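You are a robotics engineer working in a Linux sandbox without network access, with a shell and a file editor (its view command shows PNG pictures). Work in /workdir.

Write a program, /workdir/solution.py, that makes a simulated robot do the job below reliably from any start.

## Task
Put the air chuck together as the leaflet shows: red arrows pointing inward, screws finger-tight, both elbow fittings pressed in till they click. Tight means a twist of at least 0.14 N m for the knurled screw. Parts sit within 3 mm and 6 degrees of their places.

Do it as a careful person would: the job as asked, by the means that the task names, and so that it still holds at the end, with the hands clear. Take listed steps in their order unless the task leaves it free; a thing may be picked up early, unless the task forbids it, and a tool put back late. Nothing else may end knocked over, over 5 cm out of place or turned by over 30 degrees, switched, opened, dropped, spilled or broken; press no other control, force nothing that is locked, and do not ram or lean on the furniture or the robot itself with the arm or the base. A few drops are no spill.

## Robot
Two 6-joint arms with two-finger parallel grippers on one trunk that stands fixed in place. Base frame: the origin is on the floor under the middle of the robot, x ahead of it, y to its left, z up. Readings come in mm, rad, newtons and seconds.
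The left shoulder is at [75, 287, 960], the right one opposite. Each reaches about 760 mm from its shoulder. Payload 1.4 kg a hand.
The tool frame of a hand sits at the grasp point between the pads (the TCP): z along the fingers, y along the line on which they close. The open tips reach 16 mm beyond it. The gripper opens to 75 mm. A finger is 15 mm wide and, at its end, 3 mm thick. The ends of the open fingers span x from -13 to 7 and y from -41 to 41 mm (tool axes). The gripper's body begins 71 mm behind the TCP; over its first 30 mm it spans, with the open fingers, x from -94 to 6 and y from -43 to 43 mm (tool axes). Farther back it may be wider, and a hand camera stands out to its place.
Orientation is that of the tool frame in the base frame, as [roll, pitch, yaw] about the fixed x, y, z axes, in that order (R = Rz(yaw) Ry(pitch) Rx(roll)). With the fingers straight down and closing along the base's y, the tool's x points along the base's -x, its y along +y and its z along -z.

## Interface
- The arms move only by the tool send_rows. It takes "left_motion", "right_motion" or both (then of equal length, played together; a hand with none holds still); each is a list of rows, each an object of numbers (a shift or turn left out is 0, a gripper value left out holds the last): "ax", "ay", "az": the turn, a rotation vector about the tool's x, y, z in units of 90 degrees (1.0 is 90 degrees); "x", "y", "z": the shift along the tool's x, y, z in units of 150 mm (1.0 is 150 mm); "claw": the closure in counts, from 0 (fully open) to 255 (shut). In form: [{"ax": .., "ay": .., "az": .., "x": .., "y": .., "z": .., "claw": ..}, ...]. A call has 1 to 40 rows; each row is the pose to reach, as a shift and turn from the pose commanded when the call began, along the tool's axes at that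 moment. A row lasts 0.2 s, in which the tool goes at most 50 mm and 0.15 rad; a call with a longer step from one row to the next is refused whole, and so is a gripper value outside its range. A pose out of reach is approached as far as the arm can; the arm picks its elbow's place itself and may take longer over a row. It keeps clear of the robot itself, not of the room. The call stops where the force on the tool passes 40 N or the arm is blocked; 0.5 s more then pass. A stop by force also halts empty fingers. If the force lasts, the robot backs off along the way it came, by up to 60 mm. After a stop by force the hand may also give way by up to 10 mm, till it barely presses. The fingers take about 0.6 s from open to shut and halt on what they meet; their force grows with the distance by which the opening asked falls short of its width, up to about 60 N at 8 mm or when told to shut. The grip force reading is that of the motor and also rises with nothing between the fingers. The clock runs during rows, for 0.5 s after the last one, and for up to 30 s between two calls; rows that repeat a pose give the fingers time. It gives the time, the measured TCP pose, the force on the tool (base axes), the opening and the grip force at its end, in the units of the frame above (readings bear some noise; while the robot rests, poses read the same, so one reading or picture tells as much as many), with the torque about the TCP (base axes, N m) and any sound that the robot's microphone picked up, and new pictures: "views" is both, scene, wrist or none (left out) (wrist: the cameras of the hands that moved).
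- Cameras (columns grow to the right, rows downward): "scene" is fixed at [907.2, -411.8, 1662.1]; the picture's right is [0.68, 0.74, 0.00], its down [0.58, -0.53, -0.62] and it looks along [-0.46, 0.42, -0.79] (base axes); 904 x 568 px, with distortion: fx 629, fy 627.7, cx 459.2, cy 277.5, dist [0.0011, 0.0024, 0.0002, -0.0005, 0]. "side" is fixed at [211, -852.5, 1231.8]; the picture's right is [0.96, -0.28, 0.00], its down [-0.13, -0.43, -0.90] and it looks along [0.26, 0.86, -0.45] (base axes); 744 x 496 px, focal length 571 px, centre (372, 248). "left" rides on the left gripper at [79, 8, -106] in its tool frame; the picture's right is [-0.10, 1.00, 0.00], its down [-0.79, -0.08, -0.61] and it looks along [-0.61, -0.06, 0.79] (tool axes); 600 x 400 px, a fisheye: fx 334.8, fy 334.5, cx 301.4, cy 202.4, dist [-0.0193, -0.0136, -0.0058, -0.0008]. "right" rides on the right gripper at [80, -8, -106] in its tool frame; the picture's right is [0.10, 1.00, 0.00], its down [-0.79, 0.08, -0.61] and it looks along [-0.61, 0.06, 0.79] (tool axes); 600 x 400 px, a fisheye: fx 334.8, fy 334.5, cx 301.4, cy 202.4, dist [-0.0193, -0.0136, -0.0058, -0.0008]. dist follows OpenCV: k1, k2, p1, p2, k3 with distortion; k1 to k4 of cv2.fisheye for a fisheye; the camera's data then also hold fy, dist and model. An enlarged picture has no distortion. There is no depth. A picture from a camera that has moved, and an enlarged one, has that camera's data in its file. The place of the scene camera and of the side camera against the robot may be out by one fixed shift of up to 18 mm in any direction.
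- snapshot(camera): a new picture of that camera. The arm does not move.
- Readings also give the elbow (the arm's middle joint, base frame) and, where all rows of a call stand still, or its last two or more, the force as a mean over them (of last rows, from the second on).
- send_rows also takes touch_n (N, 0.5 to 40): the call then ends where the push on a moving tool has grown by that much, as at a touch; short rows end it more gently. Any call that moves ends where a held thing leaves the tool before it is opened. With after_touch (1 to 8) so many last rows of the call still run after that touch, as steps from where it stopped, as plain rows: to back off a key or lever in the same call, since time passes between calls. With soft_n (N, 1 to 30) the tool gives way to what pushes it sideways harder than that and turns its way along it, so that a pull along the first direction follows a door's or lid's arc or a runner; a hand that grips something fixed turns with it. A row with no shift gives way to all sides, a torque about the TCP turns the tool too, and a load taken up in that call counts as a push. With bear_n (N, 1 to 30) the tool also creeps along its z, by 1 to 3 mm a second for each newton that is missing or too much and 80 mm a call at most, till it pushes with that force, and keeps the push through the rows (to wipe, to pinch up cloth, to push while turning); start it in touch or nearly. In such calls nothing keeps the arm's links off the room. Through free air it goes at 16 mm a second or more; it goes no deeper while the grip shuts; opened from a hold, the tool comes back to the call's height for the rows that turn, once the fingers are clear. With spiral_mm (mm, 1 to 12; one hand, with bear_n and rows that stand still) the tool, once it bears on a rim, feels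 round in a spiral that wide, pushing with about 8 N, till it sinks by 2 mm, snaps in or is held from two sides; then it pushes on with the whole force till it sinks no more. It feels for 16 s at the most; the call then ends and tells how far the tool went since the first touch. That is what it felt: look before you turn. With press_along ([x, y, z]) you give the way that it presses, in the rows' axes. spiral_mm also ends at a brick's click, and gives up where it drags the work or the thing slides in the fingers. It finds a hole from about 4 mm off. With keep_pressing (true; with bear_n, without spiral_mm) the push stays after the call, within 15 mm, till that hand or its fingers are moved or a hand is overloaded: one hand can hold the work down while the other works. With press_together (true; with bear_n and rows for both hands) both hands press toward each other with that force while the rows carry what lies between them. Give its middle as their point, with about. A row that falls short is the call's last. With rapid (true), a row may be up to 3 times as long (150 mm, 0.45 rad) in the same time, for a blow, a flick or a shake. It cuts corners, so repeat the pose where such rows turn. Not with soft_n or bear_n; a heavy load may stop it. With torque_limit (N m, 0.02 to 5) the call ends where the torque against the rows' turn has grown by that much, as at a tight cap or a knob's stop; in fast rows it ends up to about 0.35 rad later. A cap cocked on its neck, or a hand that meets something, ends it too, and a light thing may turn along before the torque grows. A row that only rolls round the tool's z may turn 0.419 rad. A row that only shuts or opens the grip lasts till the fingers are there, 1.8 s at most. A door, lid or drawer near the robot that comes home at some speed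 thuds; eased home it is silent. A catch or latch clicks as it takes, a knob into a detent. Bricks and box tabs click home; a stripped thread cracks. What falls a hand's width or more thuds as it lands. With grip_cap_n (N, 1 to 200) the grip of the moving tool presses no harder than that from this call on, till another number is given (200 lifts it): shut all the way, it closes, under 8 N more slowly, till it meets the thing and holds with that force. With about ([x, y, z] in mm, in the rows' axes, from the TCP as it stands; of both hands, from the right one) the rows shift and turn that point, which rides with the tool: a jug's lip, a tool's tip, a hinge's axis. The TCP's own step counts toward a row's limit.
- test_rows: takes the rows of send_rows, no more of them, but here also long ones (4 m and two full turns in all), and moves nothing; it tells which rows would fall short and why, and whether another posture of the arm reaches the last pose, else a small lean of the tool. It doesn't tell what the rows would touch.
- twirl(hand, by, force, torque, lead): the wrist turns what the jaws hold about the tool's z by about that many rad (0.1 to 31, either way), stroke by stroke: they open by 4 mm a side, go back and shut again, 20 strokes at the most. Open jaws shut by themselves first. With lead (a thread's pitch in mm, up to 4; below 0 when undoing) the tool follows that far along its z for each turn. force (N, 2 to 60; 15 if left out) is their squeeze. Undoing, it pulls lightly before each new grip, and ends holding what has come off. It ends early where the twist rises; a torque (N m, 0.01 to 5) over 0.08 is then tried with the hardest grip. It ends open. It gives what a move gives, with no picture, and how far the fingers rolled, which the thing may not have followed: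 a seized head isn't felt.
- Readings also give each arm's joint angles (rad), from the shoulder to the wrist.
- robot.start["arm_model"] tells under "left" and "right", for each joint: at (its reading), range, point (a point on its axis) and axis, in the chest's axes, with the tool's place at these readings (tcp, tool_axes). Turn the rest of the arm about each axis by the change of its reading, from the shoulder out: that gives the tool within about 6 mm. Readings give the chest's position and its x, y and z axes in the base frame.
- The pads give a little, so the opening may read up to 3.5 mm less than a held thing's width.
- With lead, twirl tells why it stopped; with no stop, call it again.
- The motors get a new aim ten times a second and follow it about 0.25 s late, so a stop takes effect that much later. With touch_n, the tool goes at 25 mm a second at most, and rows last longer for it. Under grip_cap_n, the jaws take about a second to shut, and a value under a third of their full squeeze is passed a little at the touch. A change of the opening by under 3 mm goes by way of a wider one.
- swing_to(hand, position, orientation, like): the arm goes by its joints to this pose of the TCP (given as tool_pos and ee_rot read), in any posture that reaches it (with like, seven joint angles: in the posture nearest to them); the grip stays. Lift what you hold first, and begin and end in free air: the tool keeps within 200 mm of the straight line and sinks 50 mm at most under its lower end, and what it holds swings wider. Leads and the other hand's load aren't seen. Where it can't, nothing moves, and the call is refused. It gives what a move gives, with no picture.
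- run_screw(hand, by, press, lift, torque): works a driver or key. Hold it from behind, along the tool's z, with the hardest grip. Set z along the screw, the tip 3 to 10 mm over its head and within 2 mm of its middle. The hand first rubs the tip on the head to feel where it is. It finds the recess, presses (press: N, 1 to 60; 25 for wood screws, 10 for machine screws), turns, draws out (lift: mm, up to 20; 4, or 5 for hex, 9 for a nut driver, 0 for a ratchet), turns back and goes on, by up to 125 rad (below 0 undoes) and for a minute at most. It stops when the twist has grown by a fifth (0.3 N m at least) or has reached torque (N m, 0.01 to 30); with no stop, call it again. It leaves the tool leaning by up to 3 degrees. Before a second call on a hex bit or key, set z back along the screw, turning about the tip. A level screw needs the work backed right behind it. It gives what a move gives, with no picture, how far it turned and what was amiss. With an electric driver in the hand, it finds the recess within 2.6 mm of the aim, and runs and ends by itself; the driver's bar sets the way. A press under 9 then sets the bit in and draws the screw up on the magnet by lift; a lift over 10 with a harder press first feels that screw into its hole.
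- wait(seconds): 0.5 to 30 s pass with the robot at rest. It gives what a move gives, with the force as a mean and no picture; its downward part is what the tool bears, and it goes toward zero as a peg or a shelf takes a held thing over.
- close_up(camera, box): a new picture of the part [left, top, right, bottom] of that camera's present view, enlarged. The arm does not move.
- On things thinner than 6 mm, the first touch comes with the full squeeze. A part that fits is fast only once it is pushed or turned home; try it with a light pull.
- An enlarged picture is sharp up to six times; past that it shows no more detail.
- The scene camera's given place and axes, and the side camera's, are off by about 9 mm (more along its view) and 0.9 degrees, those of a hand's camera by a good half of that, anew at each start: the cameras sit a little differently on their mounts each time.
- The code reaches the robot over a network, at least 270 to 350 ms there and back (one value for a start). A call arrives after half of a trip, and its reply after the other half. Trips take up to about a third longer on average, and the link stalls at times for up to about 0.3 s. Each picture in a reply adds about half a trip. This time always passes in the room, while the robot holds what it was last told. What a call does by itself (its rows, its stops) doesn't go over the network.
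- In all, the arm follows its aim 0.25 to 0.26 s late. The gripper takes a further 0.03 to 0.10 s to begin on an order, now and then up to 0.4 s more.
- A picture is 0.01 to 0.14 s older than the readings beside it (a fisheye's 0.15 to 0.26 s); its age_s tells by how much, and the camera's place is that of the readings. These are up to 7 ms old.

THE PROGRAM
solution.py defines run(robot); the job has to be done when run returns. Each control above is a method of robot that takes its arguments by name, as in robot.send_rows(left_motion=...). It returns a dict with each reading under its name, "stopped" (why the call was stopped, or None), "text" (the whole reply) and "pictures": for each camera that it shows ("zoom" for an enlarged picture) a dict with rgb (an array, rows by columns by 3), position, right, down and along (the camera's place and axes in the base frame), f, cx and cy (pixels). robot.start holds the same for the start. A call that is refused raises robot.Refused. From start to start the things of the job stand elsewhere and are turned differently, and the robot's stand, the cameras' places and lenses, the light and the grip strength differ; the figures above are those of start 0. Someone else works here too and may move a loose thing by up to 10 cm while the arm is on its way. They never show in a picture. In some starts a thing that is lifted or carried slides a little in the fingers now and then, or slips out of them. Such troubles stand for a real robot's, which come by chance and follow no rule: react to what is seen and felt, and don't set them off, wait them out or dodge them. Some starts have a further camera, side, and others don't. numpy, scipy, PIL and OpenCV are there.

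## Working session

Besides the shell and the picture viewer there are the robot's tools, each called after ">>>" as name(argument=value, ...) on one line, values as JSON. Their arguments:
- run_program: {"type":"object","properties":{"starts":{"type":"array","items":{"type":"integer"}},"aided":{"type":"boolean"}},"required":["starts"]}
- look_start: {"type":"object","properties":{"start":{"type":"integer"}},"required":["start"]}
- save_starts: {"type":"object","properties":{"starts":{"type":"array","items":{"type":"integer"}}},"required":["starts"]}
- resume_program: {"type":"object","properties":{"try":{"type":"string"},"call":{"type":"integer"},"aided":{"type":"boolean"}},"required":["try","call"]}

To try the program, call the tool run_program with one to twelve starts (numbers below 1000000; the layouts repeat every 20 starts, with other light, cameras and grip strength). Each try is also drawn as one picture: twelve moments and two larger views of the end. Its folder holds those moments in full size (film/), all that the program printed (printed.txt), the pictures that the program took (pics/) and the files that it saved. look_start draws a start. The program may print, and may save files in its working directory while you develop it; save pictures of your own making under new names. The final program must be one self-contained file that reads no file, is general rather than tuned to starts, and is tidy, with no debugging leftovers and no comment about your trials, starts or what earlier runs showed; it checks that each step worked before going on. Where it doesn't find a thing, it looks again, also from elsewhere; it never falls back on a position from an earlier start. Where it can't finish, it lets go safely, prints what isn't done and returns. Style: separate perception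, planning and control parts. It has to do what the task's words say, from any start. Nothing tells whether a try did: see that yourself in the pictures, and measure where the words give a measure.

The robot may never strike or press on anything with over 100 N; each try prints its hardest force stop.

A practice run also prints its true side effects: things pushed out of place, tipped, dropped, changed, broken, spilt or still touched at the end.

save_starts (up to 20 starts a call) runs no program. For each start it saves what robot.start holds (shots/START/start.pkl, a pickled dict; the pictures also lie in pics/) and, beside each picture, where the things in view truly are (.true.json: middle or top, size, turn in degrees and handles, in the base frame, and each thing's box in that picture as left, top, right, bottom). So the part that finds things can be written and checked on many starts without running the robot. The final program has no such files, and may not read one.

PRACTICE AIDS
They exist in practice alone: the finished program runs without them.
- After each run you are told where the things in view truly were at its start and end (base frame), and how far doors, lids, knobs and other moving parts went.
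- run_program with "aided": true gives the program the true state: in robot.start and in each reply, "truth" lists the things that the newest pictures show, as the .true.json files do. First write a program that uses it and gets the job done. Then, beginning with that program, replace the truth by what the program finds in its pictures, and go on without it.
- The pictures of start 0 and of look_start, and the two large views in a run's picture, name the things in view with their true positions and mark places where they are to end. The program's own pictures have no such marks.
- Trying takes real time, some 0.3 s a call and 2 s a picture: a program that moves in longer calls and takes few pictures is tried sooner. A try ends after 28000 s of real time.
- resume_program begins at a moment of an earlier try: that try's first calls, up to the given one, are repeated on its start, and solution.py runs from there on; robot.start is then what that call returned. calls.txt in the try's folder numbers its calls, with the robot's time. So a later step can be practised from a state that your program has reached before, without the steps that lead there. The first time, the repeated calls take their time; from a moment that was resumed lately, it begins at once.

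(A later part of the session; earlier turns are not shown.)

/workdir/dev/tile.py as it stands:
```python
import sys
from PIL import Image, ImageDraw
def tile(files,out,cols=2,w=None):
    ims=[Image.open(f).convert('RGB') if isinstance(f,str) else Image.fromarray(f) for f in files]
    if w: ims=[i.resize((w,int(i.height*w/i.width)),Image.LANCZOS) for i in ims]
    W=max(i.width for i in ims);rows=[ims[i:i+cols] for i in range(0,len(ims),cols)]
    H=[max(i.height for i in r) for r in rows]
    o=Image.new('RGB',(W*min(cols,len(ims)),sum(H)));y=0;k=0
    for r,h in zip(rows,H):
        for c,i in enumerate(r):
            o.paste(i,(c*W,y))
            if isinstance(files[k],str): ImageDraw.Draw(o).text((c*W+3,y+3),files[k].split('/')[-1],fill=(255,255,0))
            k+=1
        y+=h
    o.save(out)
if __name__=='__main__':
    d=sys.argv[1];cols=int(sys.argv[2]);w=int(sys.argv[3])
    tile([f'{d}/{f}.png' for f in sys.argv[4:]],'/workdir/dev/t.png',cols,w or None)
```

```bash
cd /workdir; dev/T 3 560 runs/032_start216:1,2,3,4,5,6; cat src/c_track.py; cat src/g_cell.py
```

```text
# ======================================================================================
# Perception: fitting a shape's edges to a picture
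# ======================================================================================


class View:
    """A picture without distortion, the pose of its camera, and what may hide things in it."""

    def __init__(self, picture, camera, blockers=()):
        self.rgb = np.ascontiguousarray(picture['rgb'])
        self.f = float(picture['f'])
        self.centre = np.array([picture['cx'], picture['cy']], float) - 0.5
        self.size = np.array(self.rgb.shape[1::-1])
        self.camera = camera
        self.blockers = list(blockers)
        self.kept = {}

    def project(self, P):
        X = apply(inv(self.camera), P)
        return X[..., :2] / np.maximum(X[..., 2:], 1.0) * self.f + self.centre

    def ray(self, uv):
        xy = (np.asarray(uv, float) - self.centre) / self.f
        return np.concatenate([xy, np.ones_like(xy[..., :1])], -1) @ self.camera[:3, :3].T

    def contains(self, uv, margin=3):
        return np.all((uv > margin) & (uv < self.size - 1 - margin), axis=-1)

    def scale(self, point):
        """Pixels per mm at a point."""
        return self.f / norm(self.camera[:3, 3] - point)

    def slopes(self, cue, blur):
        """Gradients of a colour cue along columns and along rows."""
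        if (cue, blur) not in self.kept:
            soft = cv2.GaussianBlur(cue(self.rgb.astype(np.float32)), (0, 0), blur)
            self.kept[cue, blur] = [np.atleast_3d(cv2.Sobel(soft, cv2.CV_32F, *o) / 8) for o in ((1, 0), (0, 1))]
        return self.kept[cue, blur]

    def edge_maps(self, cue, slack):
        """For eight directions: how much of an edge there is within slack pixels."""
        if (cue, slack, 'maps') not in self.kept:
            gx, gy = self.slopes(cue, 1.4 if slack > 1 else 0.7)
            maps = []
            for k in range(8):
                c, s = np.float32(np.cos(k * np.pi / 8)), np.float32(np.sin(k * np.pi / 8))
                a, b = np.sum((gx * c + gy * s) ** 2, axis=2), np.sum((gy * c - gx * s) ** 2, axis=2)
                m = a / (a + (4 if slack > 1 else 12)) * np.exp(-b / (0.3 * a + 0.05))
                m = cv2.GaussianBlur(cv2.dilate(m, np.ones((2 * slack + 1,) * 2)), (0, 0), 0.8 * slack + 0.6)
                maps.append(np.pad((m - 0.7 * cv2.blur(m, (8 * slack + 19,) * 2))[1:-1, 1:-1], 1))
            self.kept[cue, slack, 'maps'] = np.array(maps)
        return self.kept[cue, slack, 'maps']


def sample(image, uv):
    uv = np.asarray(uv, np.float32)
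    return np.atleast_3d(cv2.remap(image, uv[..., 0], uv[..., 1], cv2.INTER_LINEAR, borderMode=cv2.BORDER_REPLICATE))


def blocked(shape, start, way):
    """Which rays run into the shape's solid."""
    hit, live, gone = np.zeros(len(start), bool), np.arange(len(start)), np.full(len(start), 0.6)
    for _ in range(14):
        ahead = gone[live, None] + np.array([0, 0.4, 0.9, 1.5]) * (1 + gone[live, None] / 15)
        d = shape.distance(*np.moveaxis(start[live, None] + way[live, None] * ahead[..., None], -1, 0))
        hit[live] = d.min(1) < -0.25
        gone[live] = ahead[:, -1] + np.maximum(d[:, -1], 0.6 + gone[live] / 20)
        live = live[~hit[live] & (gone[live] < 170)]
        if not len(live):
            break
    return hit


def unhidden(eye, P, solids):
    """Which points can be seen from the eye; solids are (shape, pose) pairs."""
    seen = np.ones(len(P), bool)
    for shape, T in solids:
        index = np.flatnonzero(seen)
        start = apply(inv(T), P[index])
        way = apply(inv(T), eye) - start
        way /= np.linalg.norm(way, axis=1, keepdims=True)
        along = -np.einsum('ij,ij->i', start - shape.middle, way)
        closest = start - shape.middle + way * np.maximum(along, 0)[:, None]
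        near = np.linalg.norm(closest, axis=1) < shape.radius
        if near.any():
            seen[index[near][blocked(shape, start[near], way[near])]] = False
    return seen


def in_sight(view, P, solids):
    seen = view.contains(view.project(P))
    seen[seen] = unhidden(view.camera[:3, 3], P[seen], solids)
    return seen


def visible_edges(view, shape, T, others=()):
    P, D, W = shape.edges(apply(inv(T), view.camera[:3, 3]))
    seen = in_sight(view, apply(T, P), [(shape, T), *view.blockers, *others])
    return P[seen], D[seen], W[seen]


def project_edges(view, T, P, D):
    """Pixels and picture normals of edge points, and how a twist of T moves them along those."""
    M = inv(view.camera) @ T
    X, tangent = apply(M, P), D @ M[:3, :3].T
    depth = np.maximum(X[:, 2:], 1.0)
    xy = X[:, :2] / depth
    t = tangent[:, :2] - xy * tangent[:, 2:]
    n = np.c_[-t[:, 1], t[:, 0]] / np.maximum(np.linalg.norm(t, axis=1, keepdims=True), 1e-6)
    g = (np.c_[n, -np.sum(n * xy, 1)] * view.f / depth) @ M[:3, :3]
    return xy * view.f + view.centre, n, np.c_[g, np.cross(P, g)]


def edge_peaks(view, cue, uv, n, reach, blur):
    """Along each normal: the offsets of gradient peaks and their weights, from 0 to 1."""
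    offsets = np.arange(-reach - 1, reach + 1.01, 0.5)
    t = np.c_[-n[:, 1], n[:, 0]]
    gx, gy = view.slopes(cue, blur)
    across = along = 0
    for side in (-1.5, 0, 1.5):
        at = (uv + t * side)[:, None] + n[:, None] * offsets[:, None]
        a, b = sample(gx, at), sample(gy, at)
        across = across + a * n[:, None, :1] + b * n[:, None, 1:]
        along = along + a * t[:, None, :1] + b * t[:, None, 1:]
    if across.shape[2] == 1:
        across = np.maximum(across, 0)
    s, c = np.linalg.norm(across, axis=2) / 5.2, np.linalg.norm(along, axis=2) / 5.2
    left, mid, right = s[:, :-2], s[:, 1:-1], s[:, 2:]
    peak = (mid > left) & (mid >= right)
    fine = 0.25 * (left - right) / np.minimum(left - 2 * mid + right, -1e-6)
    strength = mid ** 2 / (mid ** 2 + (1.6 / blur) ** 2)
    straight = np.exp(-(c[:, 1:-1] / (mid + 0.3)) ** 2 / 0.3)
    return offsets[1:-1] + np.where(peak, fine, 0), np.where(peak, strength * straight, 0)


def match(offsets, weights, moved, width):
    """Mean offset of the peaks near each edge point, and how sure that is."""
    d = offsets - moved[:, None]
    w = weights * np.exp(-0.5 * (d / width) ** 2)
    total = w.sum(1)
    return (w * d).sum(1) / np.maximum(total, 1e-9), total / (total + 0.25)


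class Fit:
    """A fitted pose, its information matrix, and which of the count of visible edge points were found.

    share is the share of all of them; least is that of those which run in the picture's worst direction.
    """

    def __init__(self, T, info, found, normals):
        self.T, self.info, self.count = T, info, len(found)
        self.share = float(found.sum() / max(self.count, 1) / 0.75)
        shares = np.linalg.solve(normals.T @ normals + 0.1 * np.eye(2), normals.T @ (normals * found[:, None]))
        self.least = float(np.linalg.eigvals(shares).real.min() / 0.75)


def fit_shape(views, shape, T0, prior, reach=2.5, others=(), start=None):
    """Refines the pose T0 (prior: its information matrix); edges may lie reach mm off."""
    views = views if isinstance(views, list) else [views]
    T = (T0 if start is None else start).copy()
    scales = [v.scale(apply(T, shape.middle)) for v in views]
    info, found, normals = np.zeros((6, 6)), [np.zeros(0)], np.zeros((0, 2))
    widths = np.geomspace(reach / 2, shape.rough, int(np.ceil(np.log(reach / 2 / shape.rough) / np.log(1.7))) + 1)
    for stage, width_mm in enumerate(widths):
        if stage in (0, 2):
            edges = [visible_edges(v, shape, T, others) for v in views]
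        terms = []
        for view, scale, (P, D, W) in zip(views, scales, edges):
            if len(P) < 6:
                continue
            width = max(width_mm * scale, 0.7)
            uv, n, J = project_edges(view, T, P, D)
            blur = 0.7 if width < 3 else 1.4
            terms.append((n, J, W, width, *edge_peaks(view, shape.cue, uv, n, int(2.5 * width + 2), blur)))
        if not terms:
            break
        d, off = np.zeros(6), untwist(inv(T0) @ T)
        for _ in range(6):
            info, pull, found = np.zeros((6, 6)), np.zeros(6), []
            for _, J, W, width, offsets, weights in terms:
                error, sure = match(offsets, weights, J @ d, width)
                w = W * sure / (1.0 + 0.5 * width) ** 2
                info += J.T @ (J * w[:, None])
                pull += J.T @ (w * error)
                found.append(sure)
            d += np.linalg.solve(info + prior, pull - prior @ (off + d))
        T = T @ twist(d)
        normals = np.vstack([term[0] for term in terms])
    return Fit(T, info, np.concatenate(found), normals)


def score_places(view, shape, T, shifts, step, others=()):
    """How well the picture's edges agree with the shape at each shift of the pose T."""
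    P, D, _ = visible_edges(view, shape, T, others)
    if len(P) < 6:
        return np.zeros(len(shifts))
    P, D = (a[np.linspace(0, len(a) - 1, min(len(a), 160)).astype(int)] for a in (P, D))
    n = project_edges(view, T, P, D)[1]
    bins = np.round(np.arctan2(n[:, 1], n[:, 0]) / np.pi * 8).astype(int) % 8
    X, S = apply(inv(view.camera) @ T, P).astype(np.float32), (shifts @ view.camera[:3, :3]).astype(np.float32)
    zoom = np.float32(view.f) / np.maximum(X[:, 2] + S[:, 2:], 1)
    u, v = (np.clip((X[:, k] + S[:, k, None]) * zoom + float(view.centre[k] + 0.5), 0, int(view.size[k]) - 1).astype(np.int32)
            for k in (0, 1))
    maps = view.edge_maps(shape.cue, int(step * view.scale(apply(T, shape.middle)) * 0.3))
    return maps.take((bins.astype(np.int32) * maps.shape[1] + v) * maps.shape[2] + u).mean(1)


def level_grid(xs, ys):
    return np.stack([*np.meshgrid(xs, ys), np.zeros((len(ys), len(xs)))], -1).reshape(-1, 3)


def distinct(scored, gap, keep, turn=7):
    """The best poses among (score, pose) pairs that differ by more than gap mm or turn degrees."""
    best = []
    for _, T in sorted(scored, key=lambda pair: -pair[0]):
        if all(norm(T[:3, 3] - B[:3, 3]) > gap or norm(rotvec(T @ inv(B))) > turn * DEG for B in best):
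            best.append(T)
            if len(best) == keep:
                break
    return best


def search_shape(view, shape, T0, span, yaws=(0,), step=2.0, others=(), keep=3, level=True):
    """The best poses among turns of T0 by yaws and shifts by up to span mm, level or else across the view."""
    side = np.arange(-span, span + step / 2, step)
    shifts, scored = level_grid(side, side) @ (np.eye(3) if level else view.camera[:3, :3].T), []
    for yaw in yaws:
        T = turned(T0, UP * yaw * DEG, apply(T0, shape.middle))
        score = score_places(view, shape, T, shifts, step, others)
        scored += [(score[i], shifted(T, shifts[i])) for i in np.argsort(-score)[:12]]
    return distinct(scored, 1.5 * step, keep)


# ======================================================================================
# The work cell: both hands, what is known of the bench, and the ways to look and to travel
# ======================================================================================

BODY = Body()


def ring_of_points(centre, radius, heights=(0,)):
    a = np.arange(12) * np.pi / 6
    return np.vstack([centre + np.c_[radius * np.cos(a), radius * np.sin(a), np.full(12, z)] for z in heights])


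class Cell:
    def __init__(self, robot):
        self.left, self.right = self.hands = Hand(robot, 'left'), Hand(robot, 'right')
        self.left.other, self.right.other = self.right, self.left
        self.body = flat(560, 0, 804)
        self.loose, self.fitted, self.missing = [], [], []

    def hand(self, side):
        return self.left if side == 'left' else self.right

    @property
    def models(self):
        return {hand.side: hand.model for hand in self.hands}

    def level(self, z):
        return self.body[2, 3] + z

    def solids(self, but=None):
        """Everything known on the bench."""
        return [(BODY, self.body)] + [thing.solid for thing in self.fitted + self.loose if thing is not but]

    def trays_round(self, shape, T):
        """A solid that stands for the trays, which may be anywhere but close to this part."""
        half = shape.radius + 13
        return Slab(half, half), pose((*apply(T, shape.middle)[:2], self.level(TRAY)))

    def miss(self, thing):
        self.loose.remove(thing)
        self.missing.append(thing)

    # ---- travelling

    def travel(self, hand, T, width=None, first=True):
        """Takes the tool to the pose T over everything on the bench; the other arm makes way if need be."""
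        hand.fix = np.eye(4)
        points = Gripper(hand.width if width is None else width).hull(hand.model.mount)[::2]
        if hand.load:
            points = np.vstack([points, apply(hand.load.T, hand.load.kind.shape.edges(np.full(3, 300.0))[0])])
        solids = self.solids() + [level_solid(self.level(TRAY))]
        path = plan_path(hand.model, hand.q, hand.model.reach(T, hand.strain), points, solids)
        say(' path gap', *['%.0f' % clearance(apply(hand.model.tool(q), points), solids) for q in (path[0], path[-1])], '%.0f' % min(clearance(apply(hand.model.tool(q), points), solids) for q in path))  #DBG
        gaps = [balls_gap(arm_balls(hand.model, q, 75), hand.other.balls) for q in path[::2]]
        if first and not hand.other.load and (min(gaps) < min(gaps[0] - 3, ARM_ROOM) or gaps[-1] < ARM_ROOM):
            self.park(hand.other, first=False)
        hand.follow(path[1:], width, 0.5 if hand.load else 0.85)

    def park(self, hand, first=True):
        if norm(hand.T[:3, 3] - self.lookout(hand)[:3, 3]) > 25 or hand.width < 70:
            self.travel(hand, self.lookout(hand), 75, first)

    def lookout(self, hand, out=330, aside=300, tilt=12):
        return pose((out, aside * hand.linkage.sign, self.level(156)), tool_turn(0, tilt))

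    # ---- looking

    def view(self, hand, points):
        return View(hand.picture(points), hand.camera, hand.solids[:1] + hand.other.solids[:1])

    def register(self, hand, centre, radius, extra=()):
        """A view of the chuck round a point; the chuck's edges in it tell where the camera truly is."""
        view = self.view(hand, ring_of_points(centre, radius, (-0.3 * radius, 0.3 * radius)))
        covers = [thing for thing in self.fitted if thing.kind is COVER]
        chuck = Group([(BODY, np.eye(4))] + [(COVER.shape, inv(self.body) @ thing.T) for thing in covers])
        others = [thing.solid for thing in self.fitted if thing.kind is not COVER] + list(extra)
        others += hand.solids[1:] + hand.other.solids[1:]
        prior = prior_about(self.body, pose(centre), 2.0, 0.4)
< truncated lines 314-331 >
...part, if given then across the line of sight from another eye."""
        solids = self.solids() + watcher.other.solids[:1] + [self.trays_round(shape, T)]
        centres, radii = watcher.other.balls
        swept = np.vstack([centres + UP * z for z in (-15, 15, 45)]), np.tile(radii, 3)
        tool = plan_look(watcher.model, shape, T, solids, swept, across, shunned, ranges)
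        if tool is None:
            raise NotSeen('there is no place to watch from')
        say(' watch from', tool[:3, 3], heading_of(tool), 180 - tilt_of(tool))  #DBG
        self.travel(watcher, tool, 75)

    def sights(self, hand, thing):
        """Two views of a thing in the chuck: from where the cameras are if they see it, or else from new places."""
        shape, views, eyes = thing.kind.shape, [], []
        for tries, looker in enumerate([hand, hand.other, hand, hand, hand.other, hand]):
            try:
                if tries > 1:
                    self.park(looker.other)
                    self.watch(looker, shape, thing.T, views[0].camera[:3, 3] if views else None, eyes)
                eye, seen = looker.camera[:3, 3], apply(inv(looker.camera), thing.middle)
                hiding = self.solids(thing) + hand.solids + hand.other.solids
                if tries > 1 or (norm(seen[:2]) < 0.55 * seen[2] < 190 and share_shown(eye, shape, thing.T, hiding) > 0.6):
                    eyes.append(eye)
                    views.append(self.register(looker, thing.middle, max(shape.radius + 14, 65), [thing.solid]))
            except NotSeen:
                continue
            if len(views) == 2:
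                break
        if not views:
            raise NotSeen(f'the {thing.kind.name} cannot be looked at')
        return views

    # ---- calibration

    def sight_fingers(self, hand, calibration):
        """Finds where the camera sits on the hand from its own fingers."""
        T, info, mount = np.eye(4), spread(8, 0.5), hand.model.mount
        for width, span in ((75, 8), (25, 0)):
            hand.set_jaws(width)
            corners = [(0, -width / 2 - 22, 20), (0, width / 2 + 22, 20), (7, 0, -30), (16, 0, 32)]
            view = View(hand.picture(apply(hand.T, corners)), mount)
            offsets = {(a * 0.7 - c * 0.6, b, a * 0.6 + c * 0.8) for a in (-span, 0, span) for b in (-span, 0, span)
                       for c in (-span, 0, span)}
            fit = max((fit_shape(view, Fingertips(width), T, info, 2 + span / 2, start=shifted(T, d)) for d in offsets),
                      key=lambda f: f.share)
            say('tips', hand.side, width, fit.share, untwist(fit.T) * [1, 1, 1, 57, 57, 57])  #DBG
            if fit.share < 0.7:
                return False
            T, info = fit.T, info + fit.info
        calibration.add_seat(hand.side, inv(T) @ mount, info)
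        return True

    def sight_body(self, hand, calibration, span):
        """Adds a sighting of the chuck body, which may be span mm off its supposed place."""
        view = self.view(hand, ring_of_points(apply(self.body, (-10, 0, 0)), 85 + span / 2, (0, -35)))
        wide = span > 30
        starts = search_shape(view, BODY, self.body, span, range(-12, 13, 3) if wide else (-2, 0, 2), 4 if wide else 2,
                              keep=5 if wide else 3)
        fit = max((fit_shape(view, BODY, T, spread(15, 4), 8 if wide else 4) for T in starts), key=lambda f: f.share)
        say('body', hand.side, 'share %.2f' % fit.share, fit.count, 'off', untwist(inv(self.body) @ fit.T) * [1, 1, 1, 57, 57, 57])  #DBG
        if fit.share < 0.68:
            shot('body', view, [(BODY, fit.T)])  #DBG
            return False
        calibration.add(hand.side, hand.q, hand.strain, inv(fit.T) @ view.camera, fit.info)
        self.body = calibration.body
        return True

    def calibrate(self):
        """Finds the chuck body, and from several sides of it the errors of both arms."""
        calibration = Calibration(self.models, self.body[:3, 3])
        for hand in self.hands:
            hand.follow([hand.joints(self.lookout(hand, 380, 300, 0))], 75)
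        stations = [(260, -30, 40, 10), (220, -85, 25, 10), (220, 12, 28, 10), (170, -30, 22, 0), (200, -55, 38, 15),
                    (300, -5, 30, 0), (260, -60, 30, 15), (240, -15, 35, 15), (200, -45, 28, 10)]
        for hand in self.hands:
            for aside in (300, 380, 220):
                if self.sight_fingers(hand, calibration):
                    break
                self.travel(hand, self.lookout(hand, 420, aside, 10))
            else:
                raise Failure(f'the {hand.side} camera does not find its fingers')
            sightings = 0
            for distance, heading, elevation, above in stations:
                T = look_pose(hand.model, self.body[:3, 3], distance, heading * hand.linkage.sign, elevation, above)
                if sightings < 6 and hand.model.room(T) > 0.02:
                    self.travel(hand, T, 75)
                    sightings += self.sight_body(hand, calibration, 18 if sightings else 80)
            if sightings < 4:
                raise Failure('the chuck body is not found')
            self.park(hand)
        say('calibrated', calibration.place, *[h.model.values * np.r_[[1e3] * 18, 1, 1, 1, 1e3, 1e3, 1e3] for h in self.hands], sep='\n')  #DBG


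# ======================================================================================
# Finding the loose parts, as they are laid out or wherever they have got to
# ======================================================================================


class Finder:
    STATIONS = [(330, 300, 12), (380, 220, 20), (360, 380, 8)]

    def __init__(self, cell):
        self.cell = cell

    def rivals(self, kind):
        """The solids of the known things that could be taken for a part of this kind; only springs are green."""
        return [t.solid for t in self.cell.fitted + self.cell.loose if kind is not SPRING or t.kind is SPRING]

    def is_new(self, view, kind, fit):
        """Whether a fit is good, and not that of a thing which is known already."""
        if kind.big:
            return fit.share > 0.45 and fit.count > 40
        known, eye, middle = self.rivals(kind), view.camera[:3, 3], apply(fit.T, [kind.shape.middle])
        twins = [solid for solid in known if solid[0] is kind.shape]
        apart = clearance(middle, known) > 1 and unhidden(eye, middle + 40 * unit(middle - eye), twins)[0]
        return fit.share > 0.6 and fit.count > 40 and apart and in_sight(view, middle, known)[0]

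    def is_possible(self, view, kind, fit):
        """Whether a new find shows edges all round, and does not lie deep in the chuck or the bench."""
        solids = self.rivals(kind) + [(BODY, self.cell.body), level_solid(self.cell.level(Body.BENCH - 8))]
        sunk = distances(apply(fit.T, kind.points), solids) < -4
        return self.is_new(view, kind, fit) and fit.least > 0.65 * kind.plain - 0.05 and sunk.mean() < 0.15

    def laid_out(self, view, kind, area):
        """Fits of a kind that stands as it is laid out, within area (x0, x1, y0, y1)."""
        support = [level_solid(self.cell.level(TRAY if kind is SCREW else kind.level) - 1)]
        spots = spots_in(kind, *area, self.cell.level(kind.level))
        poses = scan(view, kind, np.eye(4), spots, support, 3 if kind.big else 8, alone=not kind.big)
        return sorted((refine(view, kind, T, support) for T in poses), key=lambda fit: -fit.share)

    def survey(self, hand, kinds, station=STATIONS[0]):
        """Looks over one half of the bench and notes the parts of these kinds that stand there as laid out."""
        cell, sign = self.cell, hand.linkage.sign
        cell.travel(hand, cell.lookout(hand, *station), 75)
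        across = sorted((90 * sign, 540 * sign))
        view = cell.view(hand, [(x, y, cell.level(TRAY)) for x in (320, 740) for y in across])
        for kind in kinds:
            cell.loose = [t for t in cell.loose if t.kind is not kind or t.T[1, 3] * sign < 0 or t.handed or t.astray]
            for fit in self.laid_out(view, kind, (320, 740 if kind.big else 530, *across)):
                if self.is_new(view, kind, fit) and clearance(apply(fit.T, kind.marks), cell.solids()) > 4:
                    cell.loose.append(Thing(kind, fit.T, fit.share))
        say('survey', *[(t.kind.name, round(t.share, 2), *t.T[:3, 3].round().tolist(), round(float(yaw_of(t.T)))) for t in cell.loose])  #DBG
        shot('survey', view, [t.solid for t in cell.loose])  #DBG

    def resting_spots(self, kind, area):
        """A grid over the area at the height where a part would come to rest: on the chuck, or about on the bench."""
        cell = self.cell
        spots = spots_in(kind, *area, 0)
        chuck = [(BODY, cell.body)] + [thing.solid for thing in cell.fitted if thing.kind in (PISTON, COVER)]
        heights = np.full(spots.shape[:2], cell.level(Body.BENCH + 9))
        for z in map(cell.level, (Body.FLOOR, Body.MANIFOLD, -23, Body.NOTCH, 0, 10)):
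            heights[distances(spots.reshape(-1, 3) + UP * (z - 1), chuck).reshape(heights.shape) < 0] = z
        size = 2 * int((kind.shape.radius if kind.big else 7) / kind.grain) + 3
        heights = cv2.morphologyEx(heights, cv2.MORPH_CLOSE, cv2.getStructuringElement(cv2.MORPH_ELLIPSE, (size, size)))
        return (spots + UP * heights[..., None]).reshape(-1, 3)

    def settle(self, view, kind, T):
        """The best fit of a part that shows in the pose T, but may lie on a higher or a lower surface."""
        sight = apply(T, kind.shape.middle) - view.camera[:3, 3]
        fits = [refine(view, kind, shifted(T, sight / sight[2] * z), self.cell.solids(), 2, 5, 4, 2) for z in (-9, 0, 9)]
        return max(fits, key=lambda fit: fit.share + fit.least)

    def candidates(self, view, kind, area):
        """Fits of a part that may lie anyhow within the area, the best first."""
        cell, spots, fits = self.cell, self.resting_spots(kind, area), []
        spots = spots[distances(spots + UP * 6, self.rivals(kind)) > 0]

        def best(fits):
            new = [fit for fit in fits if self.is_possible(view, kind, fit)]
            return sorted(new, key=lambda fit: 0.2 * (tilt_of(fit.T) > 10) - fit.share - fit.least)

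        for rest in [np.eye(4), *kind.tumbles]:
            fits += [self.settle(view, kind, T) for T in scan(view, kind, rest, spots, keep=3)]
            if any(fit.share > kind.plain and fit.least > kind.plain - 0.15 for fit in best(fits)):
                return best(fits)
        fits = sorted((fit for fit in fits if fit.count > 40), key=lambda fit: -fit.share - fit.least)[:3]
        fits += [refine_askew(view, kind, fit, cell.solids()) for fit in fits]
        return best(fits + (self.laid_out(view, kind, area)[:4] if kind.proud else []))

    def confirm(self, hand, kind, fit):
        """Looks at a find from another side; returns the thing if it shows there too."""
        cell, eye = self.cell, hand.camera[:3, 3]
        thing = Thing(kind, fit.T)
        sight = unit(eye - thing.middle)
        thing.doubt, thing.astray = np.eye(3) + 400 * np.outer(sight, sight), True
        cell.watch(hand, kind.shape, thing.T, eye)
        view = cell.view(hand, ring_of_points(thing.middle, kind.shape.radius + 22, (-22, 22)))
        others = cell.solids() + [level_solid(thing.ground - 1)] * (kind is SCREW)
        starts = [shifted(thing.T, sight * d) for d in range(-28, 29, 4)]
        starts = [T for T in starts if apply(T, kind.points)[:, 2].min() > cell.level(Body.BENCH - 6)] or starts
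        fit = max((refine(view, kind, T, others, 2, 0, 4, 4) for T in starts), key=lambda f: f.share + f.least)
        if fit.share < kind.plain:
            fit = refine_askew(view, kind, fit, others)
        say(' confirm %.2f/%.2f' % (fit.share, fit.least), fit.count, apply(fit.T, kind.shape.middle), fit.T[:3, 2], 'moved', apply(fit.T, kind.shape.middle) - thing.middle)  #DBG
        shot('confirm', view, [(kind.shape, fit.T)], others)  #DBG
        thing.update(fit, view.camera[:3, 3])
        return thing if self.is_possible(view, kind, fit) and fit.share > kind.plain - 0.12 else None

    def seek(self, kind, centre, spans=(70, 120, 120, 170)):
        """Looks for a part round a point, from a new place for each span; returns whether it is found."""
        cell, eyes = self.cell, []
        hand = cell.left if centre[1] > 0 else cell.right
        target = self.resting_spots(BLOCK, (centre[0], centre[0] + 1, centre[1], centre[1] + 1))[0]
        for span in spans:
            try:
                cell.park(hand.other)
                cell.watch(hand, BLOCK.shape, pose(target), None, eyes, (290, 350))
                eyes.append(hand.camera[:3, 3])
                view = cell.view(hand, ring_of_points(target, span + kind.shape.radius))
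                fits = self.candidates(view, kind, np.repeat(centre[:2], 2) + [-span, span, -span, span])
                say('seek', kind.name, centre, span, *['%.2f/%.2f %s %s' % (f.share, f.least, apply(f.T, kind.shape.middle).round(), f.T[:3, 2]) for f in fits[:3]])  #DBG
                shot('seek', view, [(kind.shape, f.T) for f in fits[:3]], cell.solids()); VIEWS[-1].update(kind=kind.name, at=centre, span=span, state=snap_state(cell))  #DBG
                thing = self.confirm(hand, kind, fits[0]) if fits else None
            except NotSeen:
                thing = None
            if thing:
                cell.loose.append(thing)
                return True
            hand = hand.other if abs(centre[1]) < 160 else hand
        return False

    def trace(self, thing):
        """Finds a thing again that is no longer where it was."""
        cell, count = self.cell, len(self.cell.loose)
        if not (thing.handed or thing.astray):
            hand = cell.left if thing.T[1, 3] > 0 else cell.right
            self.survey(hand, [thing.kind])
        if len(cell.loose) <= count:
            self.seek(thing.kind, thing.middle)

    def find(self, kind):
        """The loose parts of a kind; if none is known, the whole bench is searched."""
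        cell = self.cell

        def known():
            return [thing for thing in cell.loose if thing.kind is kind]

        for station in self.STATIONS:
            for hand in cell.hands:
                if not known():
                    self.survey(hand, [kind], station)
        for y in (0, 200, -200, 400, -400):
            for x in (cell.body[0, 3], 380, 700):
                if not known():
                    self.seek(kind, np.array([x, y, 0]), (110,))
        if not known():
            raise Hopeless(f'no loose {kind.name} is found')
        return known()Traceback (most recent call last):
  File "/workdir/dev/T", line 8, in <module>
    tile(F,'/workdir/dev/t.png',int(sys.argv[1]),int(sys.argv[2]))
    ~~~~^^^^^^^^^^^^^^^^^^^^^^^^^^^^^^^^^^^^^^^^^^^^^^^^^^^^^^^^^^
  File "/workdir/dev/tile.py", line 4, in tile
    ims=[Image.open(f).convert('RGB') if isinstance(f,str) else Image.fromarray(f) for f in files]
         ~~~~~~~~~~^^^
    fp = builtins.open(filename, "rb")
FileNotFoundError: [Errno 2] No such file or directory: '/workdir/runs/runs/032_start216/s001.jpg'
```

View /workdir/dev/t.png

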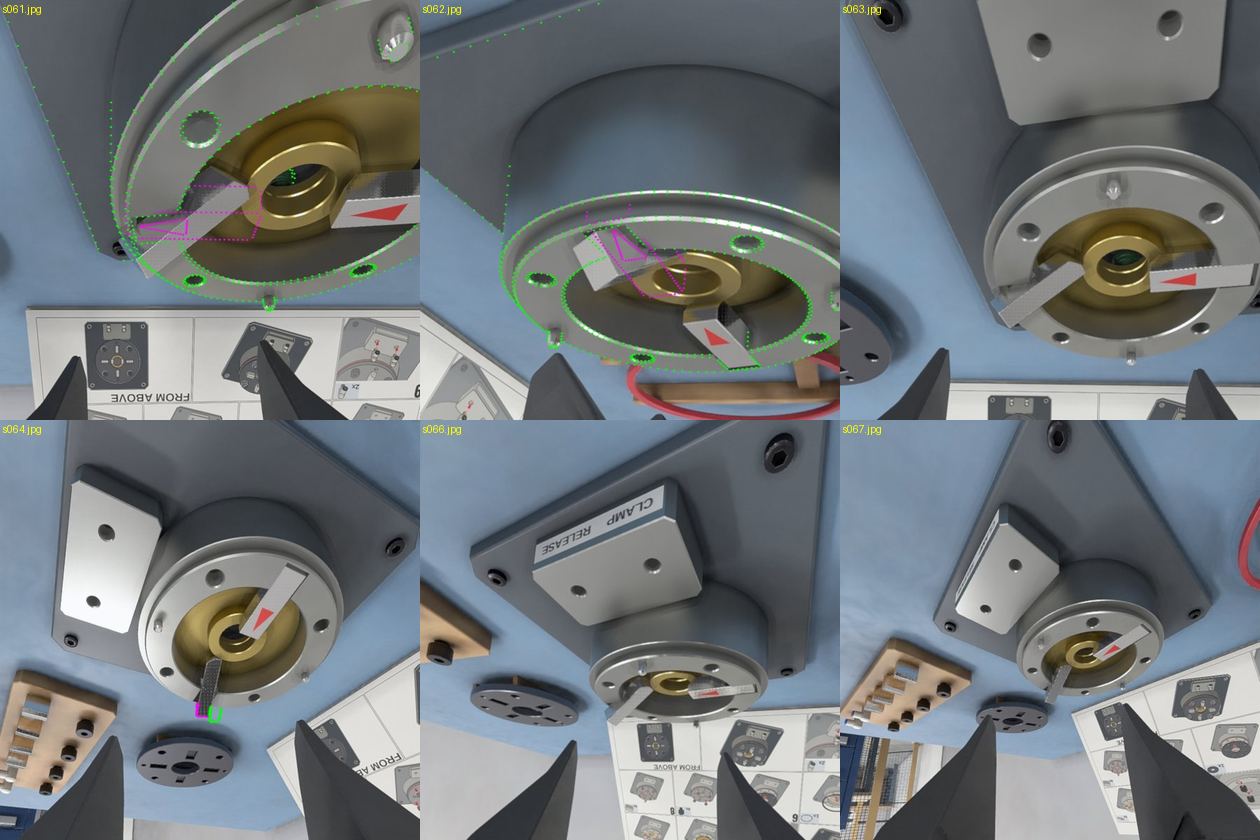

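```bash
cd /workdir; dev/T 3 420 032_start216:1,2,3,4,5,6
```

```text
(no output)
```

View /workdir/dev/t.png

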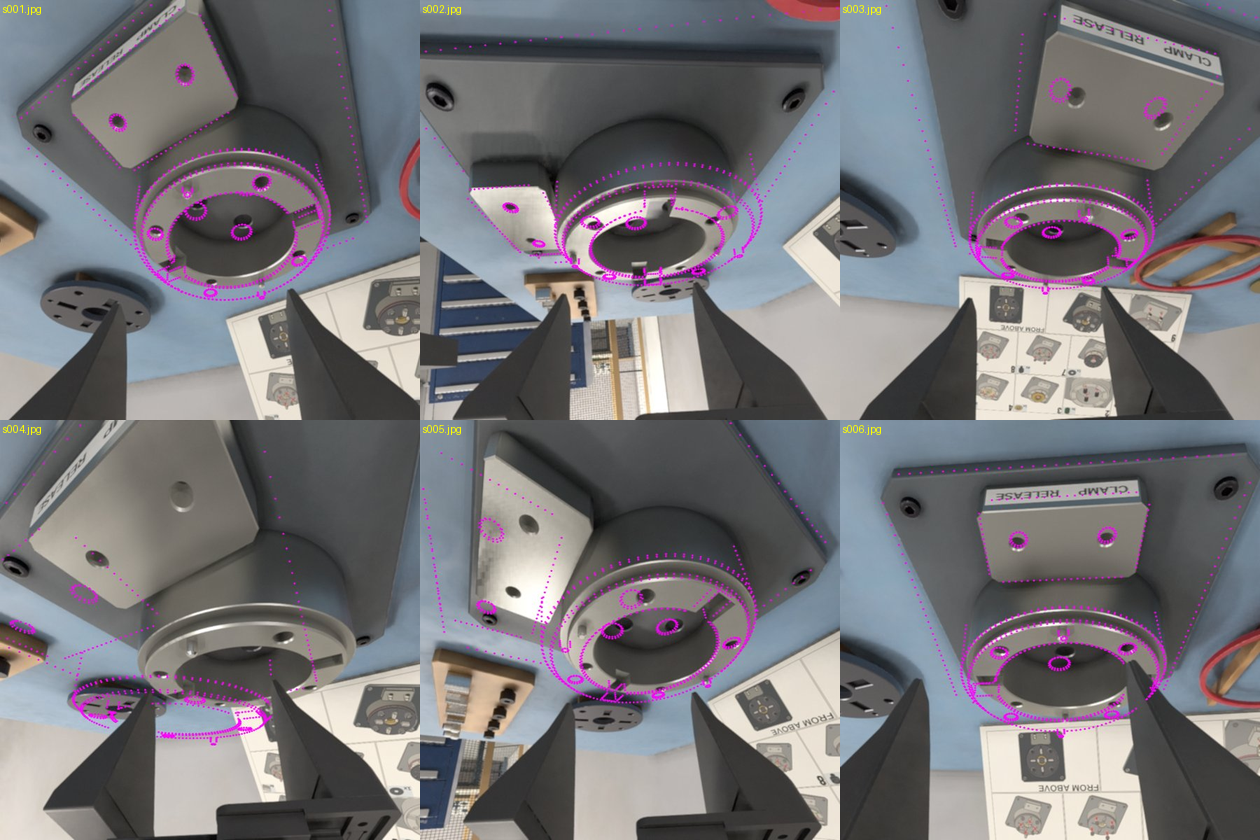

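```bash
cd /workdir; cat dev/S.py | head -60; grep -h "body left\|body right" runs/030_start196/log.txt | head -12 | cut -c1-120; for r in runs/028_start* runs/030_start* runs/032_start*; do echo -n "$r "; grep -m1 "body left" $r/log.txt | cut -c1-120; done
```

```text
"""loads all src parts into this namespace, plus drawing helpers"""
import sys,glob,pickle,time,json,os
sys.path.insert(0,'/workdir/dev')
for _f in sorted(glob.glob('/workdir/%s/*.py'%os.environ.get('SRC','src'))): exec(compile(open(_f).read(),_f,'exec'))
from tile import tile
np.set_printoptions(precision=2,suppress=True,linewidth=200)
def say(*a,**k): print(*a,end=" ")
def shot(*a): pass
TRACE=[]
def bright(rgb,g=.7): return np.clip((rgb/255.)**g*255,0,255).astype('u1')
def draw(view,items,s=1,others=(),size=10,cols=[(0,255,0),(255,0,255),(0,255,255),(255,255,0)]):
    im=cv2.resize(bright(view.rgb),None,fx=s,fy=s,interpolation=cv2.INTER_CUBIC)
    for it,col in zip(items,cols*9):
        shape,T=it
        P,D,W=visible_edges(view,shape,T,[i for i in items if i is not it]+list(others))
        for u in view.project(apply(T,P)):
            u=(u+.5)*s-.5;cv2.circle(im,(int(u[0]*16),int(u[1]*16)),size,col,-1,cv2.LINE_AA,4)
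    return im
def load(run,tag=None):
    L=pickle.load(open(f'/workdir/runs/{run}/log.pkl','rb'))
    L=[e for e in L if tag is None or e['tag'].startswith(tag)]
    for e in L:
        if 'pic' in e: e['pic']['rgb']=cv2.imdecode(np.frombuffer(e['pic']['rgb'],np.uint8),-1)
    return L
def _mk(L):
    out=[]
    for n,w,T in L:
        if n=='Group': s=BODY
        elif n=='Gripper': s=Gripper(w)
        else: s=globals()[n]()
        out.append((s,T))
    return out
def views(run,tag=None,ns=None):
    out=[]
    for e in pickle.load(open(f'/workdir/runs/{run}/views.pkl','rb')):
        if (tag and e['tag']!=tag) or (ns and e['n'] not in ns): continue
        v=View(dict(rgb=cv2.imdecode(np.frombuffer(e['jpg'],np.uint8),-1),f=e['f'],cx=e['centre'][0]+.5,cy=e['centre'][1]+.5),e['camera'],_mk(e['blockers']))
        v.items,v.others,v.n=_mk(e['items']),_mk(e['others']),e['n'];out.append(v)
    return out
[8 17] body left share 0.36 1059 off [ -2.58  13.62 -14.26   0.09  -0.88  -5.41]
[10 24] body left share 0.82 894 off [  2.5    3.93 -18.44   2.96   2.06  -3.77]
[12 32] body left share 0.86 873 off [-1.31  5.45 -5.59  2.48  4.78 -0.3 ]
[14 38] body left share 0.84 779 off [-0.12 -0.73 -0.5  -0.02  0.06  0.06]
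[17 44] body left share 0.89 919 off [ 0.95 -0.53 -1.18 -0.04  0.19 -0.09]
[20 52] body left share 0.88 787 off [-0.48 -1.1   1.07 -0.22 -0.06 -0.17]
[22 58] body left share 0.90 900 off [-0.63  1.31 -2.19  0.07  0.26  0.07]
[29 73] body right share 0.86 1024 off [-23.62  17.44   1.5    2.42  -0.7    1.91]
[31 80] body right share 0.81 878 off [ 2.16 -0.25 -1.77 -0.33 -0.72 -0.02]
[33 88] body right share 0.87 865 off [-0.49 -0.29  0.58  0.01  0.07 -0.14]
[35 94] body right share 0.83 768 off [ 0.3   0.6   0.45  0.2  -0.    0.03]
[37 99] body right share 0.87 959 off [-0.52 -0.06 -1.27  0.02  0.18 -0.02]
runs/028_start150 [8 17] body left share 0.82 1045 off [ 0.92  3.11 -8.82  0.08  1.39  1.52]
runs/028_start151 [8 18] body left share 0.90 1056 off [  5.12 -15.19   3.47  -0.25  -3.48  -3.56]
runs/028_start152 [8 18] body left share 0.88 1045 off [ 0.74 -1.85 -5.05 -1.81  1.23  1.14]
runs/028_start153 [8 18] body left share 0.83 1043 off [ 1.78 -4.51 -3.36 -0.68 -0.07  0.14]
runs/028_start154 [8 18] body left share 0.86 1040 off [ -2.9    2.36 -12.78   0.85   2.69  -3.04]
runs/028_start155 [8 17] body left share 0.89 1040 off [  0.43   2.3  -10.17   0.71   1.39  -0.53]
runs/028_start156 [8 18] body left share 0.28 1074 off [ -2.5   12.56 -13.93  -3.04   0.26  -7.15]
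runs/028_start157 [8 17] body left share 0.79 1034 off [ 0.57 -3.82 -6.05 -0.41  0.83 -1.73]
runs/028_start158 [8 17] body left share 0.90 1028 off [ 2.55 -4.54 -2.96 -0.48 -0.31 -1.46]
runs/028_start159 [8 18] body left share 0.84 1046 off [ 1.52 -4.33 -2.88 -1.03  0.28  0.35]
runs/028_start160 [8 18] body left share 0.87 1053 off [ 1.75 -5.66  1.28 -3.63  0.3   5.08]
runs/028_start161 [8 18] body left share 0.86 1051 off [ -1.82   6.55 -10.45  -1.09   2.73   4.94]
runs/030_start182 [8 18] body left share 0.86 1052 off [ 5.12 -6.33  0.44  0.66 -1.84 -0.93]
runs/030_start183 [8 18] body left share 0.88 1037 off [ -4.05  13.06 -19.37   1.04   4.86   1.76]
runs/030_start184 [8 18] body left share 0.87 1027 off [ 2.94 -3.58 -4.23  0.8  -0.51 -2.37]
runs/030_start185 [8 17] body left share 0.86 1035 off [  0.58 -13.25   1.38  -1.8   -1.    -3.71]
runs/030_start186 [8 18] body left share 0.86 1048 off [ -4.47   6.43 -11.1   -1.66   3.67   5.77]
runs/030_start187 [8 18] body left share 0.88 1023 off [ 3.06 -1.86 -4.14  0.09 -0.36 -0.28]
runs/030_start188 [8 17] body left share 0.87 1041 off [ -0.53   3.35 -11.88   0.59   2.12  -0.97]
runs/030_start189 [8 18] body left share 0.88 1039 off [ 5.34 -7.91  1.91 -0.81 -2.36  0.13]
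runs/030_start196 [8 17] body left share 0.36 1059 off [ -2.58  13.62 -14.26   0.09  -0.88  -5.41]
runs/030_start197 [8 17] body left share 0.89 1039 off [ 1.1  -3.56 -5.76 -0.56  0.58 -1.9 ]
runs/030_start198 [8 17] body left share 0.86 1025 off [ 2.94 -4.2  -3.06 -0.13 -0.61 -1.62]
runs/030_start199 [8 18] body left share 0.87 1033 off [ 1.36 -3.57 -3.63 -0.99  0.25  1.02]
runs/032_start200 [8 18] body left share 0.88 1053 off [ 3.08 -5.78  1.28 -3.76 -0.48  4.8 ]
runs/032_start201 [8 19] body left share 0.87 1046 off [ -1.53   6.19 -10.26  -1.16   2.74   4.69]
runs/032_start202 [8 19] body left share 0.79 1036 off [ 5.06 -6.02  0.28  0.59 -1.82 -0.57]
runs/032_start203 [8 18] body left share 0.85 1065 off [ -3.75  13.23 -19.73   0.93   4.84   2.2 ]
runs/032_start205 [8 19] body left share 0.85 1036 off [ -0.46 -14.13   1.16  -1.81  -0.41  -3.98]
runs/032_start207 [8 18] body left share 0.91 1036 off [ 3.27 -2.27 -4.28  0.14 -0.51 -0.43]
runs/032_start209 [8 19] body left share 0.87 1046 off [ 4.36 -9.27  2.75 -0.65 -1.99 -0.53]
runs/032_start211 [8 18] body left share 0.88 1030 off [  5.43 -13.14   2.72   0.62  -3.55  -3.5 ]
runs/032_start213 [8 18] body left share 0.90 1031 off [ 2.37 -4.15 -3.34 -0.49 -0.51 -0.27]
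runs/032_start216 [8 19] body left share 0.33 1077 off [ -2.72  13.41 -14.49   0.59  -0.98  -4.97]
```

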